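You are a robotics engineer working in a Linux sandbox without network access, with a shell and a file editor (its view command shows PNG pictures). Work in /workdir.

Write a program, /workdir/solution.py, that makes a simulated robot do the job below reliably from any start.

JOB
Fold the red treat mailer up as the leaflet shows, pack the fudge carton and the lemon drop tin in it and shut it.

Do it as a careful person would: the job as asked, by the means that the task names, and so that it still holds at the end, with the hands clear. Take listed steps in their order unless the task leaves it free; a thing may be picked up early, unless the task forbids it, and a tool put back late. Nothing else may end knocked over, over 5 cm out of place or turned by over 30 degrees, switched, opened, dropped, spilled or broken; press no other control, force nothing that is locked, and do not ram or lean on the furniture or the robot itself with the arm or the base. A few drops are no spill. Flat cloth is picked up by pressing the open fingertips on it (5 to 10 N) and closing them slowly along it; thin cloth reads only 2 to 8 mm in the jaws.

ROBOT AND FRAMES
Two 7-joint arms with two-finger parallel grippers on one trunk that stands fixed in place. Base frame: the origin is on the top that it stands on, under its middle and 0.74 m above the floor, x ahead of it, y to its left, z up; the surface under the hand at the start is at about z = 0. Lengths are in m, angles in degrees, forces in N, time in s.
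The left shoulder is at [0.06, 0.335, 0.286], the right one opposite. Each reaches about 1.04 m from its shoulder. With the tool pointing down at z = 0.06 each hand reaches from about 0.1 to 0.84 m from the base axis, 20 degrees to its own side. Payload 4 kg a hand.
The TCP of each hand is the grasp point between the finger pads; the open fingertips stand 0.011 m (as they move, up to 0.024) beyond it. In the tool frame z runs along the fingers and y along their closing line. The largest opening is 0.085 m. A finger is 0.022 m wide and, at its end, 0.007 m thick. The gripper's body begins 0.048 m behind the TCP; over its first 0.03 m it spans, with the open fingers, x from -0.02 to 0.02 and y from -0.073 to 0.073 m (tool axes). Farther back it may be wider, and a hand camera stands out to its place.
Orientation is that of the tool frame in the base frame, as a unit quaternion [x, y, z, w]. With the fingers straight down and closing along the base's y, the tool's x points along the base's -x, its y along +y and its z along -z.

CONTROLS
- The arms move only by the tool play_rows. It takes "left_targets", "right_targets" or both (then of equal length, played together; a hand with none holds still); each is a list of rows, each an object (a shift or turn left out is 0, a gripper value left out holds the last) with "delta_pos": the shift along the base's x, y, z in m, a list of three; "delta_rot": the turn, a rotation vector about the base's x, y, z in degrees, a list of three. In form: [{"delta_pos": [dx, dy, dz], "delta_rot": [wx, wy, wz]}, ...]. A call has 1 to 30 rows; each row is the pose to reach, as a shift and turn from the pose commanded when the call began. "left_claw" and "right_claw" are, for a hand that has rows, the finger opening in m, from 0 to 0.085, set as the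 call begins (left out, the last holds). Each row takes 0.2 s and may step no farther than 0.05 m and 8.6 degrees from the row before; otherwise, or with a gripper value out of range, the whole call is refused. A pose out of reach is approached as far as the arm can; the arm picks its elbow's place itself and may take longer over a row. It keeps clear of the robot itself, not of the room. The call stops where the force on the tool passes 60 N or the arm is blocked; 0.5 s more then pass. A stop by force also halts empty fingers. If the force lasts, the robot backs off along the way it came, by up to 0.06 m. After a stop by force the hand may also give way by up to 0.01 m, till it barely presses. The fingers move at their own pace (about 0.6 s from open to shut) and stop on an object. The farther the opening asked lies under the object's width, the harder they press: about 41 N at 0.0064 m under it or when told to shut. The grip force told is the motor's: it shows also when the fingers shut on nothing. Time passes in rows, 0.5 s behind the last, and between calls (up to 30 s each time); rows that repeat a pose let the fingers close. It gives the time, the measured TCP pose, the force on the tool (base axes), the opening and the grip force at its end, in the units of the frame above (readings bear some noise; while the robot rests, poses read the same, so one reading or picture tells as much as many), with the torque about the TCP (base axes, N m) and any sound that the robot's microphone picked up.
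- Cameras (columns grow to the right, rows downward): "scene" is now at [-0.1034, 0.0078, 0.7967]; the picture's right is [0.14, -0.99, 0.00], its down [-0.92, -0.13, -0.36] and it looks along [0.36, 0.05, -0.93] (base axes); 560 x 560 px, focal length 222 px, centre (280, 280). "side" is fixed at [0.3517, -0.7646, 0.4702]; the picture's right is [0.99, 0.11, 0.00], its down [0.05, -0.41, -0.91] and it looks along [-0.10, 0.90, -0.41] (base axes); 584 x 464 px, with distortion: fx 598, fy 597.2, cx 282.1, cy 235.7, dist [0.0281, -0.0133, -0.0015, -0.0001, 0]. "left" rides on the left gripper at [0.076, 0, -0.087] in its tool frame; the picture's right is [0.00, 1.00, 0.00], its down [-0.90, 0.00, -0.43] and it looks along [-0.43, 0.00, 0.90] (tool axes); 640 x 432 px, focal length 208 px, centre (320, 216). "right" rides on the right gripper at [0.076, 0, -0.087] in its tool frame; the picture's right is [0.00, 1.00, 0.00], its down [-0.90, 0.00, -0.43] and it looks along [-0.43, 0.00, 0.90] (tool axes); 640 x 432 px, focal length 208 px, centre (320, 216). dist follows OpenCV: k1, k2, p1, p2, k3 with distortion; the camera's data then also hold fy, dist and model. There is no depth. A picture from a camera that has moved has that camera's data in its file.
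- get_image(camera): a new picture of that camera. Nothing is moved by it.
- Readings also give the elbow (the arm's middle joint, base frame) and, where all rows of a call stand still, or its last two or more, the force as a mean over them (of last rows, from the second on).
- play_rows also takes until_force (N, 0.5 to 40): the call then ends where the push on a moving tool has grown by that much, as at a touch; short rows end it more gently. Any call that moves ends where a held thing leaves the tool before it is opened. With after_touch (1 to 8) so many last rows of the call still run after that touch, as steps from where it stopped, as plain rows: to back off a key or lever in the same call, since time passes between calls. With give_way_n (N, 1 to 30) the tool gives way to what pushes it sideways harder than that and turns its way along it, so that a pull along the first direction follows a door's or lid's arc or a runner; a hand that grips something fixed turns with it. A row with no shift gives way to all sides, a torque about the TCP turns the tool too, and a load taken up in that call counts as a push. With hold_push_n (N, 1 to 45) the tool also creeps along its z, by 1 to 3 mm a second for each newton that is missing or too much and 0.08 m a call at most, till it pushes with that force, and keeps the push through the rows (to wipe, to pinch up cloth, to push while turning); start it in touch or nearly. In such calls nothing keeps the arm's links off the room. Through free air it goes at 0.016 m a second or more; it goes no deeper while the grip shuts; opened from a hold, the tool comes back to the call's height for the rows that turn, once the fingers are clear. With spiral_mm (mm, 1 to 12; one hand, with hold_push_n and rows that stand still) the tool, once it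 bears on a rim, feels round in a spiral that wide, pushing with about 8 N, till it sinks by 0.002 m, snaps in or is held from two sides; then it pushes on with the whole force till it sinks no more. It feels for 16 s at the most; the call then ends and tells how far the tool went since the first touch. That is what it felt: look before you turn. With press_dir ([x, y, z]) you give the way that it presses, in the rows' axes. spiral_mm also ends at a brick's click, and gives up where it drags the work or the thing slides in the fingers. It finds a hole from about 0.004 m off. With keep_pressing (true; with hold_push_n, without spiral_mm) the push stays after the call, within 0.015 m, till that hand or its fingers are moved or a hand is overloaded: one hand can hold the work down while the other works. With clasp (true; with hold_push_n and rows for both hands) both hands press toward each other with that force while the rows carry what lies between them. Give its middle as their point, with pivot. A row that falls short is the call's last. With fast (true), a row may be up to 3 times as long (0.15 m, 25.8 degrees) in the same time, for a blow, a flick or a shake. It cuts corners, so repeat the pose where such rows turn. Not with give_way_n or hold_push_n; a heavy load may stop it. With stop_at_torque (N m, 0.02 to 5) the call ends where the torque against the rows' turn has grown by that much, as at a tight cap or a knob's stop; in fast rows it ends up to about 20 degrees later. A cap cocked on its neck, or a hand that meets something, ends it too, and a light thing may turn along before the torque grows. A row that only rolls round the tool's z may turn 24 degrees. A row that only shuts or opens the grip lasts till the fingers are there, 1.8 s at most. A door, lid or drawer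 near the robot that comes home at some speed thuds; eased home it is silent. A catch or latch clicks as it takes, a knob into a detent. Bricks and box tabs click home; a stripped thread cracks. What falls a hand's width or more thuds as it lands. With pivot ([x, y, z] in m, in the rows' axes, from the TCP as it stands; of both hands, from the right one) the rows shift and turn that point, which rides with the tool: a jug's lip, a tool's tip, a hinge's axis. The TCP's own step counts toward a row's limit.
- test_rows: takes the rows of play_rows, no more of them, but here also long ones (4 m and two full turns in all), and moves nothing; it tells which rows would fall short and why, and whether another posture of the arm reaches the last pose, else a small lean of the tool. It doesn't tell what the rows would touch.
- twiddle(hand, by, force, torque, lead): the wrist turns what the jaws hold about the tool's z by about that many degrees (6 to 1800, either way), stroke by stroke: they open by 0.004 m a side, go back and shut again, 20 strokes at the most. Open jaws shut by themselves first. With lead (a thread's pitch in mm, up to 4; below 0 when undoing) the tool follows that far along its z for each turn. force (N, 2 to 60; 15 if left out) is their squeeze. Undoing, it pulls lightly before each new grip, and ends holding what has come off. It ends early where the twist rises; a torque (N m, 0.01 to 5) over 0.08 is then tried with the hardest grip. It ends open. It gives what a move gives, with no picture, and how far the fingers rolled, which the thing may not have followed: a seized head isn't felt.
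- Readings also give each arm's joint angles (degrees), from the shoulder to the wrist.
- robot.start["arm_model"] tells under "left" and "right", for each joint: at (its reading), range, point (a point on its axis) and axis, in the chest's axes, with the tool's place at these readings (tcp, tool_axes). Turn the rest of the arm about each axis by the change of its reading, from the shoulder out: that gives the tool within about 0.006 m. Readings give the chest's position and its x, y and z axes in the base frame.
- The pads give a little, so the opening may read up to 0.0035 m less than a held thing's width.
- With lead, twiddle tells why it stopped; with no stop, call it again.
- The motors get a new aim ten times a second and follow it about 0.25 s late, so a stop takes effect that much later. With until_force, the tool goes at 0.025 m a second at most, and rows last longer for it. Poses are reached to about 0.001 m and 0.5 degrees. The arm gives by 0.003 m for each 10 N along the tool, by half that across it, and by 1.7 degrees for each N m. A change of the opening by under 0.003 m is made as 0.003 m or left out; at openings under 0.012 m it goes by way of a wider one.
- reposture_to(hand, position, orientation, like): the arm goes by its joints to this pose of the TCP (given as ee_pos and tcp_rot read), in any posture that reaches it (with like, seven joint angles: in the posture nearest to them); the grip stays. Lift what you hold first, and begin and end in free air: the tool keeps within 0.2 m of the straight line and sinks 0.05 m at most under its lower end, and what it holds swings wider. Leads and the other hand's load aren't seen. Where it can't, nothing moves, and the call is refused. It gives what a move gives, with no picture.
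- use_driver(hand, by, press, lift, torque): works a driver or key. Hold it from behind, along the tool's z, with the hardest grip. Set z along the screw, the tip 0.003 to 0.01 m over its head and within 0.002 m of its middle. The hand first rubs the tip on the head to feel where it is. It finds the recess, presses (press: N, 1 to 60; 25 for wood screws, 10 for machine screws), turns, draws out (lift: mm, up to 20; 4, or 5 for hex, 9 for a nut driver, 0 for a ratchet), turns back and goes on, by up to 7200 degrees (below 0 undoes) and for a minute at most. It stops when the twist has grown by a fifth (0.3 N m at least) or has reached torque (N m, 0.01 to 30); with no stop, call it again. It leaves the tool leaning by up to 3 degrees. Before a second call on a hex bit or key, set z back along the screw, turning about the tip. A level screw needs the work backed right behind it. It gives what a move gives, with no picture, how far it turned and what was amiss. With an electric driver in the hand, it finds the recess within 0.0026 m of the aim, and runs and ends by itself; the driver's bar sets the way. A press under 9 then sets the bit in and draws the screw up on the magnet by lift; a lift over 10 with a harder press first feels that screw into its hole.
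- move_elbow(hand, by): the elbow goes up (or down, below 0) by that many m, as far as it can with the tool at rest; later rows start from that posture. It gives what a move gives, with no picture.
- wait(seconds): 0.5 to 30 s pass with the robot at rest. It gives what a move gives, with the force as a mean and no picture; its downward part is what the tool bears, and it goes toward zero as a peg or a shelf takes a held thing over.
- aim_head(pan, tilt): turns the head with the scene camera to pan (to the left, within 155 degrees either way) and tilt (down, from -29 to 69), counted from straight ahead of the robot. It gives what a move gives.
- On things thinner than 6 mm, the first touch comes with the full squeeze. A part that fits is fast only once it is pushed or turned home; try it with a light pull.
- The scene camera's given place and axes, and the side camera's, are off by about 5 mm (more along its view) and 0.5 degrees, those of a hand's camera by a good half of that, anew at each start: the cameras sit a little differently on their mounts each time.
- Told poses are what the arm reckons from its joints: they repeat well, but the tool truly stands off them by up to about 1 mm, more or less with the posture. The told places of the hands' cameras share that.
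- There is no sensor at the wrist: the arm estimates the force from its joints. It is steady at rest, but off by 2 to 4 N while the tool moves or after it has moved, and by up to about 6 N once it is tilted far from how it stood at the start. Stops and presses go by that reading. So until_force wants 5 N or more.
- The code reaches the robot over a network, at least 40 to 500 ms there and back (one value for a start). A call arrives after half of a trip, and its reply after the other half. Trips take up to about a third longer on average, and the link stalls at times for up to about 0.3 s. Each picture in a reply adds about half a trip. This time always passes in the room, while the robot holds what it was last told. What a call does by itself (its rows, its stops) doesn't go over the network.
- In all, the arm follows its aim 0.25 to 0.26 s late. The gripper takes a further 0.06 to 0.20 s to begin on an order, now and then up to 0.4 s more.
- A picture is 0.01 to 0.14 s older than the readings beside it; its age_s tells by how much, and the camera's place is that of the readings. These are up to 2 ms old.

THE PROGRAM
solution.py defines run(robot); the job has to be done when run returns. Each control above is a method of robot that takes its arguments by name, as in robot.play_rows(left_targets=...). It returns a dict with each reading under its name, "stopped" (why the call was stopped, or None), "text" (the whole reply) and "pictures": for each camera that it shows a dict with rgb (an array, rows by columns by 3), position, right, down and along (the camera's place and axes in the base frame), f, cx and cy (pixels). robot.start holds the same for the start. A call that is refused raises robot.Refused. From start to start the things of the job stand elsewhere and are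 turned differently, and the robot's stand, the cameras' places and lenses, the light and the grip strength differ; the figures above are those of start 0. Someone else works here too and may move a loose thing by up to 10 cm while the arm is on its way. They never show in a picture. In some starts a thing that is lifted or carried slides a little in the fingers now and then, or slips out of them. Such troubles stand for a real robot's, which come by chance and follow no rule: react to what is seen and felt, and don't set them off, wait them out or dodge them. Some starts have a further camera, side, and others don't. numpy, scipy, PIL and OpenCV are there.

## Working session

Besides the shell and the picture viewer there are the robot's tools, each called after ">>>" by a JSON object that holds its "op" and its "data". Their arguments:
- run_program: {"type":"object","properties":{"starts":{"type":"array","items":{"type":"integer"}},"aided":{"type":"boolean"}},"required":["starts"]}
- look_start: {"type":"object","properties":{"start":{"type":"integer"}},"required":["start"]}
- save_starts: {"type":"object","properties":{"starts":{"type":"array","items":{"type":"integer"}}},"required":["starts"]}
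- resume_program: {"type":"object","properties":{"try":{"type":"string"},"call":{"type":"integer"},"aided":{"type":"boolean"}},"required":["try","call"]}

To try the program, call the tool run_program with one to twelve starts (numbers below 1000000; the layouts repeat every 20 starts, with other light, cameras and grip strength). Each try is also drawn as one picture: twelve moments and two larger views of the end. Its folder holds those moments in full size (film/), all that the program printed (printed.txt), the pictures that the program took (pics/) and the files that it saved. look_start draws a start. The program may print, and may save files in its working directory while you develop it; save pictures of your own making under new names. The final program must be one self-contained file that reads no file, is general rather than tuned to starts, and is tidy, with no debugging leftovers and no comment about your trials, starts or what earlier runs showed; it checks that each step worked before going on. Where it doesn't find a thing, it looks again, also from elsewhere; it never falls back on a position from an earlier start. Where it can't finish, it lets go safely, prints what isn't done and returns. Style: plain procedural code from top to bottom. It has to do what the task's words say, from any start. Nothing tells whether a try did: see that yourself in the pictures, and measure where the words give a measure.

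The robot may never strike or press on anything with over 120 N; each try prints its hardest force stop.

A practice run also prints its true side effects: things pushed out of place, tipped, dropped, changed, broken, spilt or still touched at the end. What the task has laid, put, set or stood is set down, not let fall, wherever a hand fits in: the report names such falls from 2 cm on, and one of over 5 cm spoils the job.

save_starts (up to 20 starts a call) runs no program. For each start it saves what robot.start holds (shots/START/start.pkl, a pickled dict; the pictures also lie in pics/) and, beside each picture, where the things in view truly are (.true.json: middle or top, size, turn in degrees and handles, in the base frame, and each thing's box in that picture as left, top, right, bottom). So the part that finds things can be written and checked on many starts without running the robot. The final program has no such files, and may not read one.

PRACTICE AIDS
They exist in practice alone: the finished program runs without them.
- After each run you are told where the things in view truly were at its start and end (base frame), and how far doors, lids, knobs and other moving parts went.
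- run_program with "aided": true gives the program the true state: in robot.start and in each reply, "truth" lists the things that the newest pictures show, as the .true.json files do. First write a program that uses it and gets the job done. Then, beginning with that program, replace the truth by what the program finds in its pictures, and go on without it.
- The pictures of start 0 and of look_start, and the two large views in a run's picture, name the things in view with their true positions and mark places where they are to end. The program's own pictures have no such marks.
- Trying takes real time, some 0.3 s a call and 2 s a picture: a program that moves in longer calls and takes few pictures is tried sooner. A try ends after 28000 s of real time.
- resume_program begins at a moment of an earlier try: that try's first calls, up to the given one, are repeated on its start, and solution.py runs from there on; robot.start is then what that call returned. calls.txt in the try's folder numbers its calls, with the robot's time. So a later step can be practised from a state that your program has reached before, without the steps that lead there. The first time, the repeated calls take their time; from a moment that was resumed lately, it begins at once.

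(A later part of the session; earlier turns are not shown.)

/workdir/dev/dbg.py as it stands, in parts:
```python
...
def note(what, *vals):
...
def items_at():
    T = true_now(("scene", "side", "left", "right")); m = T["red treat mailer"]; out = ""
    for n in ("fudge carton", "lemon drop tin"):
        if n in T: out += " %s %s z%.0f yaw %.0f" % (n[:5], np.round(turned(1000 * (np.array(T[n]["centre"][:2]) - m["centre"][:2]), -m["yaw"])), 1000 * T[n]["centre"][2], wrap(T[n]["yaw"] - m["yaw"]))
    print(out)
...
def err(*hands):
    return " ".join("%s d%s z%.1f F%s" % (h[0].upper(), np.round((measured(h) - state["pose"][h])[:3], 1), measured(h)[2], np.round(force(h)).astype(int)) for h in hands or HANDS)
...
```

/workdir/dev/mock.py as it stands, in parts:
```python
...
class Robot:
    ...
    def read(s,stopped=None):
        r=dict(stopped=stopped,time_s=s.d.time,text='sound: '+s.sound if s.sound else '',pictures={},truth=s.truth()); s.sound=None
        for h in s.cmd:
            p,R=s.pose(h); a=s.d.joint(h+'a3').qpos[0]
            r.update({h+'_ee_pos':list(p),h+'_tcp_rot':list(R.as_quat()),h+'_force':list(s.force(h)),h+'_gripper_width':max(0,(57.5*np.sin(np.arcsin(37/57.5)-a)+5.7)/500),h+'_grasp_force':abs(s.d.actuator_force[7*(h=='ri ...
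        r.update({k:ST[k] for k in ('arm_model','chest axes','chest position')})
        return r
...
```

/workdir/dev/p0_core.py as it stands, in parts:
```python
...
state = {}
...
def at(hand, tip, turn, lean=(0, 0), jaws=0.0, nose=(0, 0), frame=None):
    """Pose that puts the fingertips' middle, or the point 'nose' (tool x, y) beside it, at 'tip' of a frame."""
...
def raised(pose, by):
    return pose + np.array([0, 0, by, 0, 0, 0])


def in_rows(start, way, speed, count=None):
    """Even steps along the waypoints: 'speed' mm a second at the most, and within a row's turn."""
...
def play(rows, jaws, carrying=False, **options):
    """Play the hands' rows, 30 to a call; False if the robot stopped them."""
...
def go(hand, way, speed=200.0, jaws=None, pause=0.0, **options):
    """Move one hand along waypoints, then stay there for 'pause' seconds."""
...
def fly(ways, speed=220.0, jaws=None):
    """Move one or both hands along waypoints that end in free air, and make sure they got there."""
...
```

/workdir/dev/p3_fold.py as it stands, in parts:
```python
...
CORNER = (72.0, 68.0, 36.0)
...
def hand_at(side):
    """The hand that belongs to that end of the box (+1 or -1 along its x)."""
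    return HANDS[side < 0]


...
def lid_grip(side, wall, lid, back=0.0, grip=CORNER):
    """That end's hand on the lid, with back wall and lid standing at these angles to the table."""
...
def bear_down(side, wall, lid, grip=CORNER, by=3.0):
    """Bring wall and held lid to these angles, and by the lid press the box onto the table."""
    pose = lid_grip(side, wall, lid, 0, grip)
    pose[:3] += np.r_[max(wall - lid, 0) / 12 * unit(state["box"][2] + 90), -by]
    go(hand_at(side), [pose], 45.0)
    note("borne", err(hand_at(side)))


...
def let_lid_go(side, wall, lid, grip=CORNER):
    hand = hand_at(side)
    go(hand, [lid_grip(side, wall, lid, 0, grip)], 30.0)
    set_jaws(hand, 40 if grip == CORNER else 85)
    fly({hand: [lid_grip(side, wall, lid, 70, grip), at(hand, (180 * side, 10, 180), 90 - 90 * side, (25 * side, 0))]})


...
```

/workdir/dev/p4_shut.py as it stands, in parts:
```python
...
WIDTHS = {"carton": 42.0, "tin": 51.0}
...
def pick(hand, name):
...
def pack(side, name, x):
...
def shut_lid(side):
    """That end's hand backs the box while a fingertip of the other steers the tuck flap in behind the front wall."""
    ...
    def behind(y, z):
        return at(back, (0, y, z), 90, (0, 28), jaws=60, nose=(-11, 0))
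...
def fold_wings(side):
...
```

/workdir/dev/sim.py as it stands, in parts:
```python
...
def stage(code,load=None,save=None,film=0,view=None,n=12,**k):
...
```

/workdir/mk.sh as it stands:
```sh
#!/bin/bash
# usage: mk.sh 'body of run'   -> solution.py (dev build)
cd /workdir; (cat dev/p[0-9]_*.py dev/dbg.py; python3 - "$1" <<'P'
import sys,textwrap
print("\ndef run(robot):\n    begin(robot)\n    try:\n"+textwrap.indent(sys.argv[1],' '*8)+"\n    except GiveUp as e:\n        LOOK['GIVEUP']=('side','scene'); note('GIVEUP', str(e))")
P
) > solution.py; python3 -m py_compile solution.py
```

```bash
cd /workdir && cat dev/p4_shut.py dev/dbg.py; cat t.py; cat dev/sim.py
```

```text
# ---------------------------------------------------------------- packing and shutting

LID_HINGE = np.array([51.4, 59.6])
WIDTHS = {"carton": 42.0, "tin": 51.0}
GRIP_LEVEL = 7.0


def item_pose(hand, name, place):
    """Jaws astride an item on the table, the hand leaning away from its shoulder as far as the arm needs."""
    turn = np.degrees(np.arctan2(*(place[:2] - SHOULDERS[hand][:2])[::-1]))
    if name == "carton":
        turn += wrap(2 * (place[2] - turn)) / 2
    for pitch in range(0, 46, 3):
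        level = max(GRIP_LEVEL, 11 * unit(pitch)[1] + 2.5)
        pose = at(hand, (0, 0, level), turn, pitch * unit(turn), jaws=WIDTHS[name], frame=(*place[:2], 0))
        if np.linalg.norm(pose[:3] + orientation(pose).apply([0, 0, -310]) - SHOULDERS[hand]) > 270:
            break
    return pose, pitch


def pick(hand, name):
    pose, pitch = item_pose(hand, name, np.array(find_item(name)))
    fly({hand: over(hand, raised(pose, 25), 120)}, jaws={hand: 80})
    go(hand, [pose], 80.0)
    set_jaws(hand, 0, 0.6)
    note("picked", opening(hand), pitch)
    go(hand, [raised(pose, 85)], carrying=True)
    return pitch


def pack(side, name, x):
    hand = hand_at(side)
    pitch = pick(hand, name)

    def spot(x, z):
        return at(hand, (x, -3, z), 90 - 90 * side, (pitch * side, 0), jaws=WIDTHS[name])
    go(hand, [spot(150 * side, 90), spot(x, 90), spot(x, 30)], carrying=True)
    go(hand, [spot(x, 11)], 20.0, until_force=6)
    note("lowered", err())
    go(hand, [raised(state["pose"][hand], 2)], 20.0, jaws=WIDTHS[name] + 6, pause=0.4)
    fly({hand: [spot(x, 90)]})
    note("packed", err())


def wing_pose(side, angle, clear=0.0):
    """Shut fingers on the outer face of a lid wing that is folded by this angle."""
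    lean = (np.interp(angle, [30, 110], [35, 50]) * side, np.interp(angle, [0, 110], [0, -22]))
    along, normal = np.r_[unit(-angle) * (side, 1), 0], np.r_[unit(90 - angle) * (side, 1), 0]
    facing = orientation([0, 0, 0, 90 - 90 * side, *lean]).inv().apply(normal)
    thick = max(np.abs(facing[:2]) @ (11, 7), np.abs(facing[:2]) @ (10, 12) + 6.5 * facing[2])
    spot = np.interp(angle, [40, 100, 150], [36, 27, 32]) * along + (thick + CARD / 2 + clear) * normal
    return at(hand_at(side), spot + (82.0 * side, 51.4, 103), 90 - 90 * side, lean)


def fold_wing(side):
    """Sweep the wing round, well past square, so that it springs back to square."""
    hand = hand_at(side)

    def outside(y):
        return at(hand, (165 * side, y, 106), 90 - 90 * side, (30 * side, 0))
    fly({hand: [outside(30), outside(78), wing_pose(side, 0, 16)]}, jaws={hand: 0})
    go(hand, [wing_pose(side, angle) for angle in np.linspace(0, 164, 14)], 70.0, pause=3.0)
    note("wing", err())
    fly({hand: [wing_pose(side, 130), wing_pose(side, 105), wing_pose(side, 80, 8), outside(20)]}, 150.0)
    note("wing free")


def tuck_pose(hand, lid, fold):
    """Shut fingers on the tuck flap, on its tip while it points upward; the lid stands at 90 and is shut at 180."""
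    along = unit(lid + fold)
    spot = LID_HINGE + 99.7 * unit(lid) + CARD / 2 * unit(lid + fold - 90)
    spot += 52 * along + (15, 0) if along[1] > 0 else 37 * along
    return at(hand, (0, *spot), -90, nose=(-11, 0))


def shut_lid(side):
    """That end's hand backs the box while a fingertip of the other steers the tuck flap in behind the front wall."""
    back, hand = hand_at(side), hand_at(-side)

    def behind(y, z):
        return at(back, (0, y, z), 90, (0, 28), jaws=60, nose=(-11, 0))
    way = [tuck_pose(hand, lid, fold) for lid, fold in (
        (97, 10), (97, 24), (110, 26), (125, 30), (140, 40), (148, 52), (149, 70), (146, 90), (144, 103), (146, 112), (151, 112), (157, 111))]
    way[0] = raised(way[1], 15)
    fly({back: [at(back, (150 * side, 120, 150), 90 - 45 * side, (10 * side, 20)), behind(100, 80), behind(54, 48)],
         hand: [at(hand, (0, -100, 235), -90), way[0]]}, jaws={back: 60, hand: 0})
    note("backed")
    for part in (way[:3], way[3:5], way[5:7], way[7:10], way[10:]):
        go(hand, part, 60.0)
        note("steer", err())
    fly({hand: [at(hand, (0, -72, 68), -90), at(hand, (0, -70, 112), -90), at(hand, (0, -32, 112), -90)]}, 100.0)
    note("entered")
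    go(hand, [at(hand, (0, -34, 66), -90)], 50.0)
    press(hand, at(hand, (0, -34, 59), -90), 12)
    go(hand, [state["pose"][hand]], pause=6.0)
    note("home", err())
    fly({hand: [at(hand, (0, -34, 130), -90), aside(hand)], back: [behind(70, 60), behind(90, 140), aside(back)]})
    note("shut")


def pack_all(side):
    """That end's hand packs the items while the other holds the lid back."""
    hand, holder = hand_at(side), hand_at(-side)
    fly({holder: [side_pose(-side, 150, 130, 15, 15)]})
    hold_lid(-side, 89.5, 90)
    let_side_go(side)
    fly({hand: [at(hand, (170 * side, -20, 100), 90 - 90 * side)]})
    slide_box(-side, np.array([410.0, 50 * side, 90 + 25 * side]))
    bear_down(-side, 89.5, 90, by=4)
    bear_down(-side, 89.5, 64, by=4)
    pack(side, "carton", 27 * side)
    pack(side, "tin", -49 * side)
    fly({hand: [at(hand, (170 * side, -20, 100), 90 - 90 * side, (10 * side, 0))]})
    bear_down(-side, 89.5, 90, by=0)


def fold_wings(side):
    slide_box(-side, SIDES_POSE + (0, -20 * side, 0))
    bear_down(-side, 89.5, 90, by=4)
    fold_wing(side)
    bear_down(-side, 89.5, 90, by=0)
    hold_lid(side, 89.5, 90, TOP)
    let_lid_go(-side, 89.5, 90)
    slide_box(side, SIDES_POSE + (0, 20 * side, 0))
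    bear_down(side, 89.5, 90, TOP, 4)
    fold_wing(-side)
    bear_down(side, 89.5, 90, TOP, 0)
    fly({hand_at(-side): [raised(state["pose"][hand_at(-side)], 100), aside(hand_at(-side))]})
    slide_box(side, np.array([395.0, -20 * side, 90 - 90 * side]))
    let_lid_go(side, 89.5, 97, TOP)
# ---- development only
SHORT = {"front wall": "fw", "back wall": "bw", "lid": "lid", "tuck flap": "tf"}
def true_now(cams=("side",)):
    seen = {}
    for c in cams:
        for t in state["robot"].get_image(camera=c).get("truth") or []:
            n = t["name"].replace("red treat mailer ", "")
            seen[SHORT.get(n, "".join(w[0] for w in n.split()) if "now" in t and " " in n else n)] = t
    return seen
def note(what, *vals):
    r = state["reading"]
    s = " ".join(str(np.round(v, 1)) if not isinstance(v, (str, bool, np.bool_)) else str(v) for v in vals)
    if "touch" in vars(state["robot"]) or what in LOOK:
        T = true_now(LOOK.get(what, ("side",))); m = T.get("red treat mailer")
        if m:
            d = turned(1000 * np.array(m["centre"][:2]) - state["box"][:2], -state["box"][2])
            s += " | off %.1f %.1f %.1f tilt %d" % (*d, wrap(m["yaw"] - state["box"][2]), m["tilt"])
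        s += " " + " ".join("%s=%.0f" % (n, t["now"]) for n, t in sorted(T.items()) if abs(t.get("now", 0)) > 1.5 and re.search(ONLY[0], n))
    if "touch" in vars(state["robot"]):
        s += "\n      touch " + " ".join("%s~%s:%.0f" % (a.replace("left_", "L").replace("right_", "R"), b, f) for (a, b), f in state["robot"].touch.items() if f > .5 and not ("pad" in a and b in ("floor", "table", "fw", "tf", "bw", "lid"))); state["robot"].touch.clear()
        if ELB[0]: s += " E " + " ".join("%s%d..%d q6>%d" % (h[0], *e) for h, e in state["robot"].elb.items() if e[0] < 999); state["robot"].elb = dict.fromkeys(HANDS, (999, -999, 999))
    elif ELB[0]:
        s += " | elb L%s R%s q7 %d %d" % (np.round(np.array(r["left_elbow"][1:]) * 100).astype(int), np.round(np.array(r["right_elbow"][1:]) * 100).astype(int), r["left_joint angles"][6], r["right_joint angles"][6])
    print("%4.0f %s %s" % (r["time_s"], what, s.replace("\n      touch ", " || ")))
def true_box(cams=("scene",)):
    m = true_now(cams)["red treat mailer"]
    state["box"] = np.array([1000 * m["centre"][0], 1000 * m["centre"][1], m["yaw"]])
def find_item(name):
    t = true_now(("scene",))[{"carton": "fudge carton", "tin": "lemon drop tin"}[name]]
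    return 1000 * t["centre"][0], 1000 * t["centre"][1], t["yaw"]
def items_at():
    T = true_now(("scene", "side", "left", "right")); m = T["red treat mailer"]; out = ""
    for n in ("fudge carton", "lemon drop tin"):
        if n in T: out += " %s %s z%.0f yaw %.0f" % (n[:5], np.round(turned(1000 * (np.array(T[n]["centre"][:2]) - m["centre"][:2]), -m["yaw"])), 1000 * T[n]["centre"][2], wrap(T[n]["yaw"] - m["yaw"]))
    print(out)
def begin(robot):
    state.update(robot=robot if "touch" in vars(robot) else trace(robot), reading=robot.start, pose={}, arms=robot.start.get("arm_model") or ARMS)
    for h in HANDS: state["pose"][h] = measured(h)
    if "touch" in vars(robot):
        for h in HANDS: state["pose"][h][3] = -180 if h == "left" else 180
LOOK = {}; ONLY = ['.']; ELB = [0]
def err(*hands):
    return " ".join("%s d%s z%.1f F%s" % (h[0].upper(), np.round((measured(h) - state["pose"][h])[:3], 1), measured(h)[2], np.round(force(h)).astype(int)) for h in hands or HANDS)
def trace(robot):
    real = robot.play_rows
    def call(**k):
        r = real(**k)
        if r["stopped"] or "sound" in r["text"].lower(): print("     >", (r["stopped"] or "")[:70], *[l[:90] for l in r["text"].split("\n") if "sound" in l.lower()])
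        return r
    class Proxy:
        def __getattr__(s, n): return call if n == "play_rows" else getattr(robot, n)
    return Proxy()
ARMS = {'left': {'at': [1.15, 17.63, -34.16, 82.27, 9.88, 83.07, 144.77], 'range': [[-175.0, 175.0], [-126.0, 126.0], [-175.0, 175.0], [2.0, 145.0], [-175.0, 175.0], [-117.0, 117.0], [-175.0, 175.0]], 'point': [[0.06, 0.33, -0.1283], [0.0601, 0.3354, 0.0], [0.1239, 0.3405, 0.2005], [0.1841, 0.334, 0.4021], [0.3496, 0.2094, 0.3782], [0.4354, 0.1486, 0.3654], [0.4354, 0.1484, 0.198]], 'axis': [[0.0, 0.0, -1.0], [0.02, 0.9998, 0.0], [0.3028, -0.0061, 0.9531], [0.5516, 0.8166, -0.17], [0.8109, -0.5727, -0.1202], [0.577, 0.8168, 0.0003], [0.0006, 0.0, -1.0]], 'slides': [False, False, False, False, False, False, False], 'tcp': [0.4355, 0.1484, 0.0559], 'tool_axes': [[-1.0, 0.0001, -0.0006], [0.0001, 1.0, 0.0], [0.0006, 0.0, -1.0]]}, 'right': {'at': [-17.6, 15.78, -50.48, 88.52, 12.21, 81.33, 146.36], 'range': [[-175.0, 175.0], [-126.0, 126.0], [-175.0, 175.0], [2.0, 145.0], [-175.0, 175.0], [-117.0, 117.0], [-175.0, 175.0]], 'point': [[0.06, -0.33, -0.1283], [0.0584, -0.3351, 0.0], [0.111, -0.3585, 0.2025], [0.1622, -0.3705, 0.4063], [0.3306, -0.251, 0.3767], [0.4177, -0.1928, 0.3611], [0.4179, -0.1923, 0.1936]], 'axis': [[0.0, 0.0, 1.0], [0.3023, 0.9532, 0.0], [-0.2592, 0.0822, -0.9623], [-0.5152, 0.831, 0.2098], [-0.8233, -0.5479, 0.1481], [-0.5539, 0.8326, 0.0007], [-0.0019, -0.0021, 1.0]], 'slides': [False, False, False, False, False, False, False], 'tcp': [0.4182, -0.192, 0.0516], 'tool_axes': [[-1.0, 0.0, -0.0019], [0.0, 1.0, 0.0021], [0.0019, 0.0021, -1.0]]}}
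import sys; sys.path.insert(0,'dev')
from sim import *
LOCK='''
for j in ("fw","bw"): R.m.jnt_range[R.m.joint(j).id]=np.radians([89,90]); R.m.jnt_solimp[R.m.joint(j).id][:2]=.99,.999; R.m.jnt_solref[R.m.joint(j).id][0]=.005
ONLY[0]="^(lid|tf|[rl]lw)"
'''
with __import__('contextlib').redirect_stdout(None): stage(LOCK+'''
R.d.qpos[-14:]=[.44,-.32,.009,1,0,0,0,.335,-.32,.0085,1,0,0,0]
R.tick(30);true_box()
pack_all(-1);items_at()''',load='sides',save='packed')
stage(LOCK+'''
fold_wings(-1);items_at()''',load='packed',save='winged')
stage(LOCK+'''
shut_lid(-1);items_at()''',load='winged',film=2,view=(0,3,1.0))
import sys,pickle,time,glob; sys.path.insert(0,'dev')
from mock import *
def program():
    G={}
    for f in sorted(glob.glob('dev/p[0-9]_*.py'))+['dev/dbg.py']: exec(compile(open(f).read(),f,'exec'),G)
    return G
def stage(code,load=None,save=None,film=0,view=None,n=12,**k):
    G=program();R=Robot(**k);R.film=film
    if view: R.view=view
    if load:
        z=pickle.load(open(f'dev/{load}.pkl','rb'));R.load(z[0])
    G['begin'](R);G['R']=R;G['true_box']()
    if load: G['state'].update(z[1])
    t=time.time()
    try: exec(code,G)
    except G['GiveUp'] as e: G['note']('GIVEUP '+str(e))
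    if save: pickle.dump((R.save(),{k:v for k,v in G['state'].items() if k not in('robot','reading')}),open(f'dev/{save}.pkl','wb'))
    if R.frames: R.sheet(n)
    print('real %.0f s'%(time.time()-t)); return R
```

```bash
cd /workdir && python3 - <<'P'
import re
s=open('dev/p3_fold.py').read()
s=s.replace('''    fly({hand: [lid_grip(side, wall, lid, 70, grip), at(hand, (180 * side, 10, 180), 90 - 90 * side, (25 * side, 0))]})
''','''    away = [at(hand, (180 * side, 10, 180), 90 - 90 * side, (25 * side, 0))] if grip == CORNER else []
    fly({hand: [lid_grip(side, wall, lid, 75, grip)] + away})
''')
open('dev/p3_fold.py','w').write(s)
s=open('dev/p4_shut.py').read()
s=s.replace('''    fly({back: [at(back, (150 * side, 120, 150), 90 - 45 * side, (10 * side, 20)), behind(100, 80), behind(54, 48)],''','''    fly({back: [at(back, (50 * side, 140, 215), 90 - 45 * side, (10 * side, 15)), behind(110, 110), behind(54, 48)],''')
open('dev/p4_shut.py','w').write(s)
P
cat > t.py <<'P'
import sys; sys.path.insert(0,'dev')
from sim import *
LOCK='''
for j in ("fw","bw"): R.m.jnt_range[R.m.joint(j).id]=np.radians([89,90]); R.m.jnt_solimp[R.m.joint(j).id][:2]=.99,.999; R.m.jnt_solref[R.m.joint(j).id][0]=.005
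ONLY[0]="^(lid|tf|[rl]lw)"
'''
with __import__('contextlib').redirect_stdout(None): stage(LOCK+'''
fold_wings(-1);items_at()''',load='packed',save='winged')
stage(LOCK+'''
shut_lid(-1);items_at()''',load='winged',film=2,view=(0,3,1.0))
P
time python3 t.py
```

```text
 448 backed  | off 0.9 -0.1 0.0 tilt 0 lid=3 llw=93 rlw=94 tf=20 || 
 450 steer L d[-0.3  0.2 -0.4] z214.1 F[0 0 0] R d[ 0.1 -0.  -1.2] z58.3 F[0 0 0] | off 0.9 0.0 0.1 tilt 0 lid=4 llw=93 rlw=94 tf=36 || 
 452 steer L d[-0.3  0.2 -0.4] z148.8 F[0 0 0] R d[ 0.1 -0.  -1.2] z58.3 F[0 0 0] | off 1.0 0.1 0.2 tilt 0 lid=2 llw=93 rlw=94 tf=36 || 
 454 steer L d[-0.3  0.2 -0.4] z112.4 F[0 0 0] R d[ 0.1 -0.  -1.2] z58.3 F[0 0 0] | off 1.1 0.1 0.2 tilt 0 llw=93 rlw=94 tf=36 || 
 456 steer L d[-0.3  0.2 -0.4] z103.1 F[0 0 0] R d[ 0.1 -0.  -1.2] z58.3 F[0 0 0] | off 1.1 0.1 0.2 tilt 0 llw=93 rlw=94 tf=36 || 
 457 steer L d[-0.3  0.2 -0.4] z85.2 F[0 0 0] R d[ 0.1 -0.  -1.2] z58.3 F[0 0 0] | off 1.1 0.1 0.2 tilt 0 llw=93 rlw=94 tf=36 || 
 459 entered  | off 1.1 0.1 0.2 tilt 0 llw=93 rlw=94 tf=36 || 
 465 GIVEUP the left hand finds nothing to press on  | off 1.1 0.1 0.2 tilt 0 lid=-2 llw=93 rlw=94 tf=35 || 
real 4 s
real	0m17.116s
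user	0m16.586s
sys	0m0.169s
```

View /workdir/v.png

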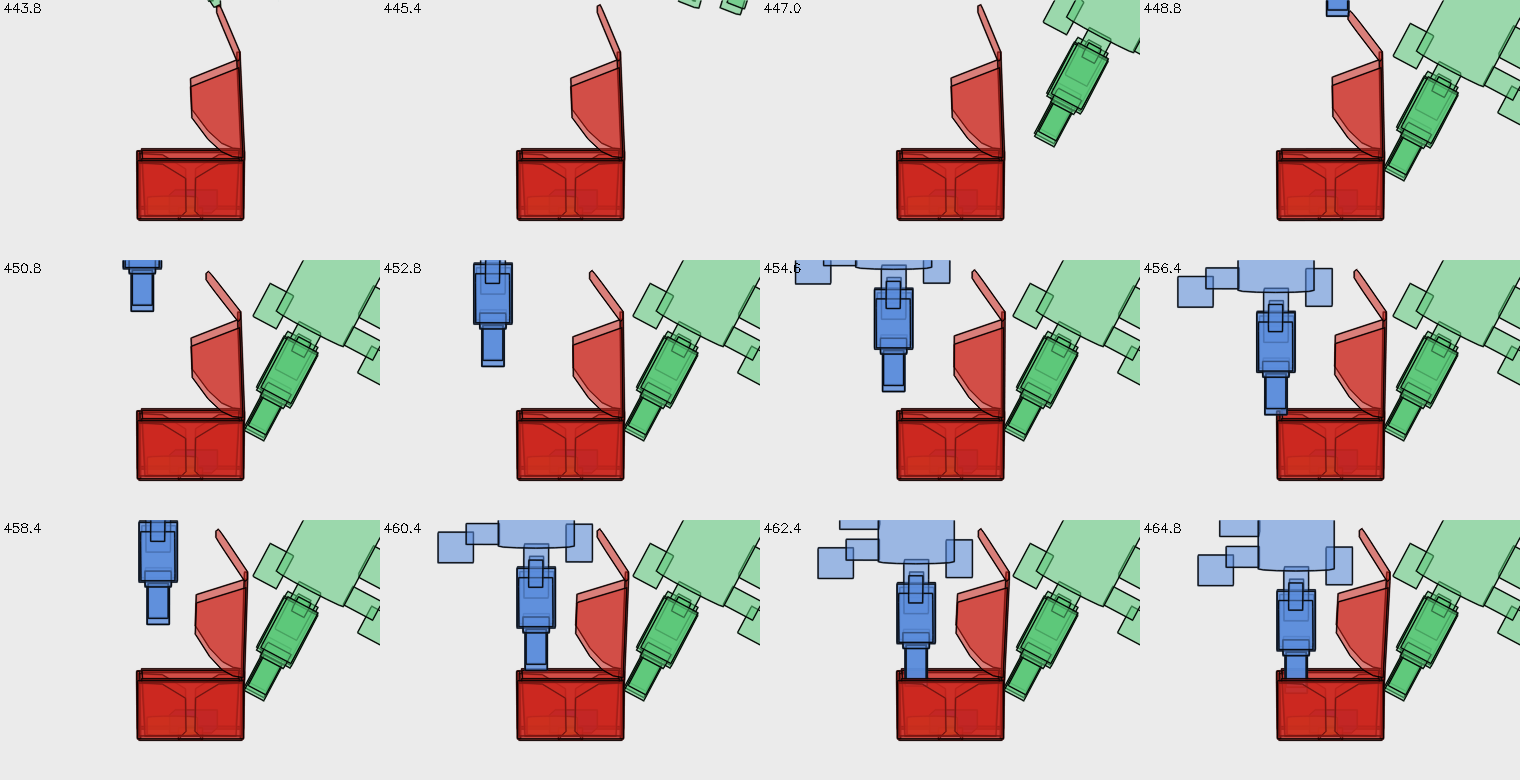

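```bash
cd /workdir && python3 - <<'P'
s=open('dev/p4_shut.py').read()
s=s.replace('''spot += 52 * along + (15, 0) if along[1] > 0 else 37 * along''','''spot += 52 * along + (14, 0) if along[1] > 0 else 38 * along''')
s=s.replace('''        (97, 10), (97, 24), (110, 26), (125, 30), (140, 40), (148, 52), (149, 70), (146, 90), (144, 103), (146, 112), (151, 112), (157, 111))]''','''        (93, 10), (93, 20), (95, 40), (98, 60), (100, 80), (108, 92), (120, 100), (132, 103), (142, 107), (146, 112), (151, 112), (157, 111))]''')
open('dev/p4_shut.py','w').write(s)
P
cat > t.py <<'P'
import sys; sys.path.insert(0,'dev')
from sim import *
LOCK='''
for j in ("fw","bw"): R.m.jnt_range[R.m.joint(j).id]=np.radians([89,90]); R.m.jnt_solimp[R.m.joint(j).id][:2]=.99,.999; R.m.jnt_solref[R.m.joint(j).id][0]=.005
ONLY[0]="^(lid|tf|[rl]lw)"
'''
stage(LOCK+'''
shut_lid(-1);items_at()''',load='winged',film=2,view=(0,3,1.0))
P
time python3 t.py; grep -n "friction\|stiff" dev/mock.py | head -20
```

```text
 448 backed  | off 0.9 -0.1 0.0 tilt 0 lid=3 llw=93 rlw=94 tf=20 || 
 450 steer L d[-0.3  0.3  0.3] z221.1 F[0 1 2] R d[ 0.1 -0.  -1.2] z58.3 F[0 0 0] | off 0.9 -0.1 0.0 tilt 0 lid=5 llw=93 rlw=94 tf=41 || 
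 452 steer L d[-0.3  0.6  0.7] z184.0 F[0 2 4] R d[ 0.1 -0.1 -1.2] z58.3 F[ 0 -1  0] | off 0.9 0.1 0.1 tilt 0 lid=10 llw=93 rlw=94 tf=80 || 
 453 steer L d[-0.4  0.9  0.7] z147.4 F[-1  3  4] R d[ 0.1 -0.4 -1.3] z58.3 F[ 0 -2  0] | off 1.0 0.5 0.1 tilt 0 lid=30 llw=93 rlw=94 tf=97 || 
 455 steer L d[-0.3  1.1  0.2] z102.7 F[0 5 2] R d[ 0.1 -0.8 -1.3] z58.2 F[ 0 -4 -1] | off 0.9 1.1 0.1 tilt 0 lid=55 llw=93 rlw=94 tf=107 || 
 456 steer L d[-0.4  1.   0.1] z84.7 F[-1  4  2] R d[ 0.1 -0.8 -1.4] z58.1 F[ 0 -4 -1] | off 0.9 1.1 0.1 tilt 0 lid=66 llw=93 rlw=94 tf=107 || Llinka~lid:1
 458 entered  | off 0.9 0.3 0.1 tilt 0 lid=66 llw=93 rlw=94 tf=102 || 
 461 GIVEUP the left hand was stopped: force  | off 0.9 1.1 0.1 tilt 0 lid=80 llw=92 rlw=94 tf=97 || 
real 4 s
30:        s=f'<body name="{n}"'+(f' pos="{v(box[0],box[1],HT)}" euler="0 0 {box[2]}"><freejoint name="box"/>' if par is None else f'><joint name="{n}" pos="{v(*h,0)}" axis="{ax[0]} {ax[1]} 0" range="-10 178" stiffness="{.22*L/180}" damping="{.012*L/180}" frictionloss="{.22*L/180*.14}" armature="2e-5"/>')
33:        s+=f'<geom name="{n}" {shape} density="150" friction="{mu}" rgba=".8 .15 .12 1"/>'
38:    for n in 'rl': EX+=f'<exclude body1="{n}ow" body2="{n}iw"/><exclude body1="floor" body2="{n}iw"/><pair geom1="floorin" geom2="{n}iwtab" friction="{mu} {mu}" solref=".004 1"/>'
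45:            return f'<geom name="{h}_{n}" type="mesh" mesh="{h}_{n}" {c} friction="0.6"/>'
54:            B+=f'<body gravcomp="1"><joint name="{h}{k}1" pos="{v(0,s*13.2,-77.5)}" axis="{s} 0 0" armature="1e-3" range="-17 50" stiffness=".025" springref="150" damping=".002"/>'+hull('link'+k,m([(46,29),(55,36),(17,82),(9,74)]),19)
55:            B+=f'<body name="{h}{k}f" gravcomp="1"><joint name="{h}{k}2" pos="{v(0,s*50.2,-33.5)}" axis="{s} 0 0" armature="1e-3" range="-55 50"/>'+bx('pad'+k,-11,11,s*42.7,s*49.7,-11,26.5,'friction="1.0" priority="1" solref="0.004 1" solimp=".95 .99 .001"')+hull('bk'+k,m([(49.7,-4.5),(54.5,-4.5),(55.5,30),(49.7,30)]),10)+hull('fol'+k,m([(47,27),(55,27),(72,34),(72,44),(47,40)]),13)+'</body></body>'
64:    B+=f'<body name="carton" pos="{v(cx,cy,9)}" euler="0 0 {ca}"><freejoint/><geom name="carton" type="box" size="{v(47.5,21,9)}" mass=".06" friction="{mu}" rgba=".1 .1 .6 1"/></body><body name="tin" pos="{v(tx,ty,8.5)}"><freejoint/><geom name="tin" type="cylinder" size="{v(25.5,8.5)}" mass=".035" friction="{mu}" rgba=".9 .8 .1 1"/></body>'
66:    return f'<mujoco><option timestep="0.002" integrator="implicitfast" cone="elliptic" impratio="10" noslip_iterations="4"><flag multiccd="enable"/></option><default><geom solref=".006 1" solimp=".95 .99 .001"/></default><asset>{A}</asset><worldbody><geom name="table" type="plane" size="2 2 1" friction="{mu}"/><geom name="LEAFLET" type="box" size=".002 .5 .16" pos=".621 0 .13" euler="0 35 0" contype="1" conaffinity="6" rgba="1 1 1 1"/><geom name="POST" type="box" size=".05 .025 .045" pos=".025 0 .045" contype="1" conaffinity="6" rgba="1 1 1 1"/>{B}</worldbody><contact>{EX}<pair geom1="left_pada" geom2="left_padb" solref=".004 1"/><pair geom1="right_pada" geom2="right_padb" solref=".004 1"/></contact><equality>{EQ}</equality><actuator>{ACT}</actuator></mujoco>'
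real	0m4.865s
user	0m4.538s
sys	0m0.206s
```

```bash
cd /workdir && ./mk.sh 'state["box"]=np.array([408.,-31,90]); state["clicks"]=0; ONLY[0]="^(lid|tf|bw|[rl]lw)"; ELB[0]=1
for n in ("lid gripped","slid","borne","packed","wing","wing free","end"): LOOK[n]=("side",)
pack_all(-1); items_at(); fold_wings(-1); note("end"); items_at()'
```

```text
(no output)
```

```bash
cd /workdir && cat > t.py <<'P'
import sys; sys.path.insert(0,'dev')
from sim import *
LOCK='''
for j in ("fw","bw"): R.m.jnt_range[R.m.joint(j).id]=np.radians([89,90]); R.m.jnt_solimp[R.m.joint(j).id][:2]=.99,.999; R.m.jnt_solref[R.m.joint(j).id][0]=.005
ONLY[0]="^(lid|tf|[rl]lw)"
'''
R=stage(LOCK+'''
items_at();shut_lid(-1);items_at()''',load='winged',film=2,view=(0,3,1.0))
import mujoco
print({(R.m.geom(c.geom1).name,R.m.geom(c.geom2).name) for c in R.d.contact})
P
python3 t.py | sed -n '1p;$p'
```

```text
 fudge [-36.   3.] z12 yaw 176 lemon [ 40. -18.] z12 yaw 171
{('table', 'floor'), ('rfe', 'riw'), ('lfe', 'liw'), ('left_pada', 'left_padb'), ('fw', 'tf'), ('rbe', 'riw'), ('bw', 'right_padb'), ('lid', 'left_padb'), ('lbe', 'liw'), ('lid', 'left_pada'), ('floorin', 'liwtab'), ('row', 'rbe'), ('bw', 'right_pada'), ('carton', 'llw'), ('low', 'lbe'), ('floorin', 'riwtab'), ('tin', 'floor'), ('floor', 'carton')}
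```

>>> {"op": "resume_program", "data": {"try": "050_start13", "call": 188, "aided": true}}

```text
start 13: the program ran to its end; ended at 395 s after 32 calls; force stops 0; side effects: treat box lid is still touched; treat box right dust is still touched; picture: runs/052_start13/film.png
truly, at the start (base frame, m): red treat mailer middle [0.36, -0.087, 0.002], turned -29.0 degrees; fudge carton middle [0.44, -0.376, 0.009], turned -93.0 degrees; red treat mailer inside top [0.362, -0.084, 0.003], turned -29.0 degrees; lemon drop tin middle [0.256, -0.338, 0.009], turned -63.0 degrees; red treat mailer back wall middle [0.399, -0.017, 0.002], turned to -0.0 degrees (shut 90.0, open 0.0); red treat mailer front wall middle [0.321, -0.157, 0.002], turned to 0.0 degrees (shut 90.0, open 0.0); red treat mailer left back ear middle [0.3, 0.037, 0.002], turned to 0.0 degrees (shut 90.0, open 0.0); red treat mailer left outer wall middle [0.253, -0.027, 0.002], turned to -0.0 degrees (shut 90.0, open 0.0); red treat mailer right back ear middle [0.497, -0.073, 0.002], turned to 0.0 degrees (shut 90.0, open 0.0); red treat mailer lid middle [0.438, 0.052, 0.002], turned to -0.0 degrees (shut 90.0, open 0.0); red treat mailer right outer wall middle [0.467, -0.147, 0.002], turned to -0.0 degrees (shut 90.0, open 0.0); red treat mailer left wall top middle [0.225, -0.011, 0.002], turned to -0.0 degrees (shut 90.0, open 0.0); red treat mailer left front ear middle [0.223, -0.101, 0.002], turned to -0.0 degrees (shut 90.0, open 0.0); red treat mailer left lid wing middle [0.348, 0.103, 0.002], turned to 0.0 degrees (shut 90.0, open 0.0); red treat mailer right front ear middle [0.419, -0.211, 0.002], turned to -0.0 degrees (shut 90.0, open 0.0); red treat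 mailer right wall top middle [0.495, -0.163, 0.002], turned to -0.0 degrees (shut 90.0, open 0.0)
truly, at the end (base frame, m): red treat mailer middle [0.427, -0.055, 0.018], turned 66.0 degrees; fudge carton middle [0.392, -0.072, 0.021], turned -116.0 degrees; lemon drop tin middle [0.259, -0.317, 0.009], turned -100.0 degrees; red treat mailer right lid wing middle [0.386, 0.075, 0.103], turned to -0.0 degrees (shut 90.0, open 0.0); red treat mailer tuck flap middle [0.328, -0.012, 0.172], turned to 35.7 degrees (shut 90.0, open 0.0); red treat mailer lid middle [0.344, -0.019, 0.102], turned to -6.8 degrees (shut 90.0, open 0.0); red treat mailer right wall top middle [0.447, 0.034, 0.074], turned to 93.6 degrees (shut 90.0, open 0.0); red treat mailer right back ear middle [0.43, 0.042, 0.036], turned to 89.4 degrees (shut 90.0, open 0.0); red treat mailer right inner wall middle [0.454, 0.028, 0.047], turned to 85.7 degrees (shut 90.0, open 0.0); red treat mailer right outer wall middle [0.457, 0.034, 0.047], turned to 89.5 degrees (shut 90.0, open 0.0); red treat mailer back wall middle [0.374, -0.031, 0.03], turned to 88.8 degrees (shut 90.0, open 0.0); red treat mailer left lid wing middle [0.302, -0.113, 0.101], turned to -0.3 degrees (shut 90.0, open 0.0); red treat mailer left wall top middle [0.374, -0.13, 0.073], turned to 92.0 degrees (shut 90.0, open 0.0); red treat mailer left outer wall middle [0.381, -0.137, 0.045], turned to 89.5 degrees (shut 90.0, open 0.0); red treat mailer left inner wall middle [0.383, -0.13, 0.046], turned to 87.3 degrees (shut 90.0, open 0.0); red treat mailer front wall middle [0.464, -0.072, 0.062], turned to 89.3 degrees (shut 90.0, open 0.0)
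truly, parts that move: red treat mailer back wall turns from 90 (shut) to 0 (open) degrees: -0 at the start, -0 to 90.6 on the way, 88.8 at the end; red treat mailer front wall turns from 90 (shut) to 0 (open) degrees: 0 at the start, 0 to 90.5 on the way, 89.3 at the end; red treat mailer left back ear turns from 90 (shut) to 0 (open) degrees: 0 at the start, 0 to 0 on the way, 0 at the end; red treat mailer left outer wall turns from 90 (shut) to 0 (open) degrees: -0 at the start, -0 to 89.6 on the way, 89.5 at the end; red treat mailer right back ear turns from 90 (shut) to 0 (open) degrees: 0 at the start, 0 to 89.4 on the way, 89.4 at the end; red treat mailer lid turns from 90 (shut) to 0 (open) degrees: -0 at the start, -14.8 to 0.7 on the way, -6.8 at the end; red treat mailer right outer wall turns from 90 (shut) to 0 (open) degrees: -0 at the start, -0 to 89.5 on the way, 89.5 at the end; red treat mailer left wall top turns from 90 (shut) to 0 (open) degrees: -0 at the start, -0 to 94.2 on the way, 92 at the end
 361 lid gripped 2.7 L d[ 0.2 -0.2  0.4] z147.5 F[-1  0  1] | off 1.0 0.0 0.0 tilt 0 bw=89 tf=36 | elb L[18 66] R[-7 52] q7 -39 10
 369 slid  | off 0.9 0.4 0.0 tilt 0 bw=90 tf=36 | elb L[16 61] R[-4 56] q7 -34 -54
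 370 borne L d[ 0.5 -0.3  4.3] z147.4 F[0 3 9] | off 1.3 -0.5 0.0 tilt 0 bw=90 tf=36 | elb L[15 61] R[-4 56] q7 -34 -54
 371 borne L d[ 0.3 -0.6 -0.2] z134.0 F[1 2 2] | off 0.9 -16.1 0.0 tilt 23 bw=91 lid=-3 tf=36 | elb L[20 65] R[-4 56] q7 15 -54
 377 picked 42.2 0 | elb L[20 65] R[-14  52] q7 15 -22
     > stopped in row 5 (right hand): the force on the tool changed by as muc
 382 lowered L d[0. 0. 0.] z136.7 F[ 1 -2  0] R d[0. 0. 0.] z40.3 F[ 0 -1  5] | elb L[21 65] R[ 5 46] q7 16 -89
 385 packed L d[-0.7  0.  -0.6] z136.1 F[0 0 1] R d[0.8 0.3 0.5] z112.7 F[ 2 -2  1] | off 2.7 -17.5 1.0 tilt 18 bw=89 lid=-7 tf=36 | elb L[21 65] R[ 3 50] q7 15 -95
 392 picked 50.2 15 | elb L[21 65] R[-20  60] q7 15 52
     > stopped in row 8 (right hand): the held thing left the tool; the comma
 395 GIVEUP the right hand was stopped: stopped in row 8 (right hand): the held thing left the tool; the commanded pose is now the measured one | off 2.7 -17.5 1.0 tilt 18 bw=89 lid=-7 tf=36 | elb L[21 65] R[-15  65] q7 15 -4
```

View /workdir/runs/052_start13/film.png

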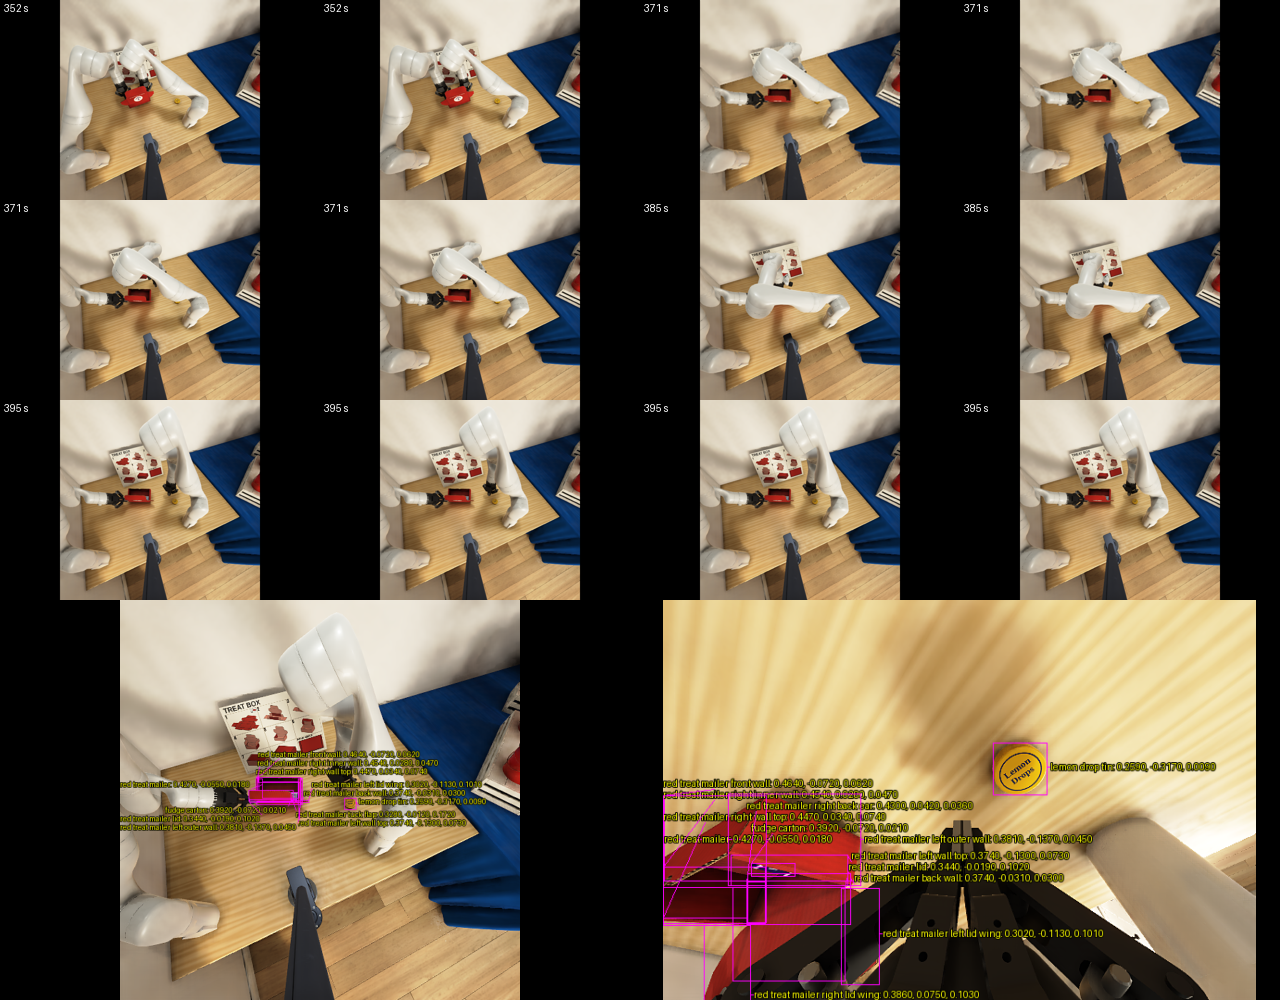

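```bash
cd /workdir && tail -34 runs/052_start13/calls.txt | cut -c1-150; ls runs/052_start13/pics | tail -20
```

```text
187 351.9 s get_image
188 352.7 s play_rows
189 353.8 s play_rows
190 357.7 s play_rows
191 359.1 s play_rows
192 361.0 s play_rows
193 361.1 s get_image
194 362.3 s play_rows
195 363.3 s play_rows
196 366.6 s play_rows
197 368.8 s play_rows
198 368.8 s get_image
199 369.6 s play_rows
200 369.7 s get_image
201 371.3 s play_rows
202 371.3 s get_image
203 371.4 s get_image
204 374.0 s play_rows
205 375.0 s play_rows
206 376.7 s play_rows
207 377.9 s play_rows
208 380.8 s play_rows
209 382.5 s play_rows
210 383.6 s play_rows
211 384.6 s play_rows
212 384.7 s get_image
213 384.8 s get_image
214 389.2 s play_rows
215 390.1 s play_rows
216 391.9 s play_rows
217 393.0 s play_rows
218 395.2 s play_rows
219 395.3 s get_image
220 395.4 s get_image
237_side.json
237_side.png
242_side.json
242_side.png
244_side.json
244_side.png
247_side.json
247_side.png
248_scene.json
248_scene.png
257_side.json
257_side.png
258_scene.json
258_scene.png
264_side.json
264_side.png
265_scene.json
265_scene.png
```

```bash
cd /workdir && python3 - <<'P'
s=open('dev/p4_shut.py').read()
a=s.index('def pack(side'); b=s.index('def wing_pose')
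s=s[:a]+'''def pack(side, name, x):
    hand = hand_at(side)

    def spot(x, z):
        return at(hand, (x, 1, z), 90 - 90 * side, (pitch * side, 0), jaws=WIDTHS[name])
    for attempt in range(4):
        pitch = pick(hand, name)
        way = [spot(150 * side, 112), spot(x, 112), spot(x, 34)]
        if play({hand: in_rows(state["pose"][hand], [raised(state["pose"][hand], 50)] + way, 200.0)}, {}, carrying=True):
            break
    note("above", err())
    go(hand, [spot(x, 11)], 20.0, until_force=7)
    note("lowered", err())
    go(hand, [raised(state["pose"][hand], 2)], 20.0, jaws=WIDTHS[name] + 6, pause=0.4)
    fly({hand: [spot(x, 112)]})
    note("packed", err())


'''+s[b:]
s=s.replace('''    go(hand, [raised(pose, 85)], carrying=True)
''','')
s=s.replace('''    bear_down(-side, 89.5, 90, by=4)
    bear_down(-side, 89.5, 64, by=4)
''','''    bear_down(-side, 89.5, 64, by=1)
''')
open('dev/p4_shut.py','w').write(s)
P
./mk.sh 'state["box"]=np.array([410.,-50,65]); state["clicks"]=0; ONLY[0]="^(lid|tf|bw|[rl]lw)"; side=-1; hand="right"
for n in ("lid gripped","slid","borne","above","lowered","packed","wing","wing free","end"): LOOK[n]=("side",)
bear_down(-side, 89.5, 64, by=1)
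pack(side, "carton", 27 * side)
pack(side, "tin", -49 * side)
fly({hand: [at(hand, (170 * side, -20, 112), 90 - 90 * side, (10 * side, 0))]})
bear_down(-side, 89.5, 90, by=0)
items_at(); fold_wings(-1); note("end"); items_at()'
```

```text
(no output)
```

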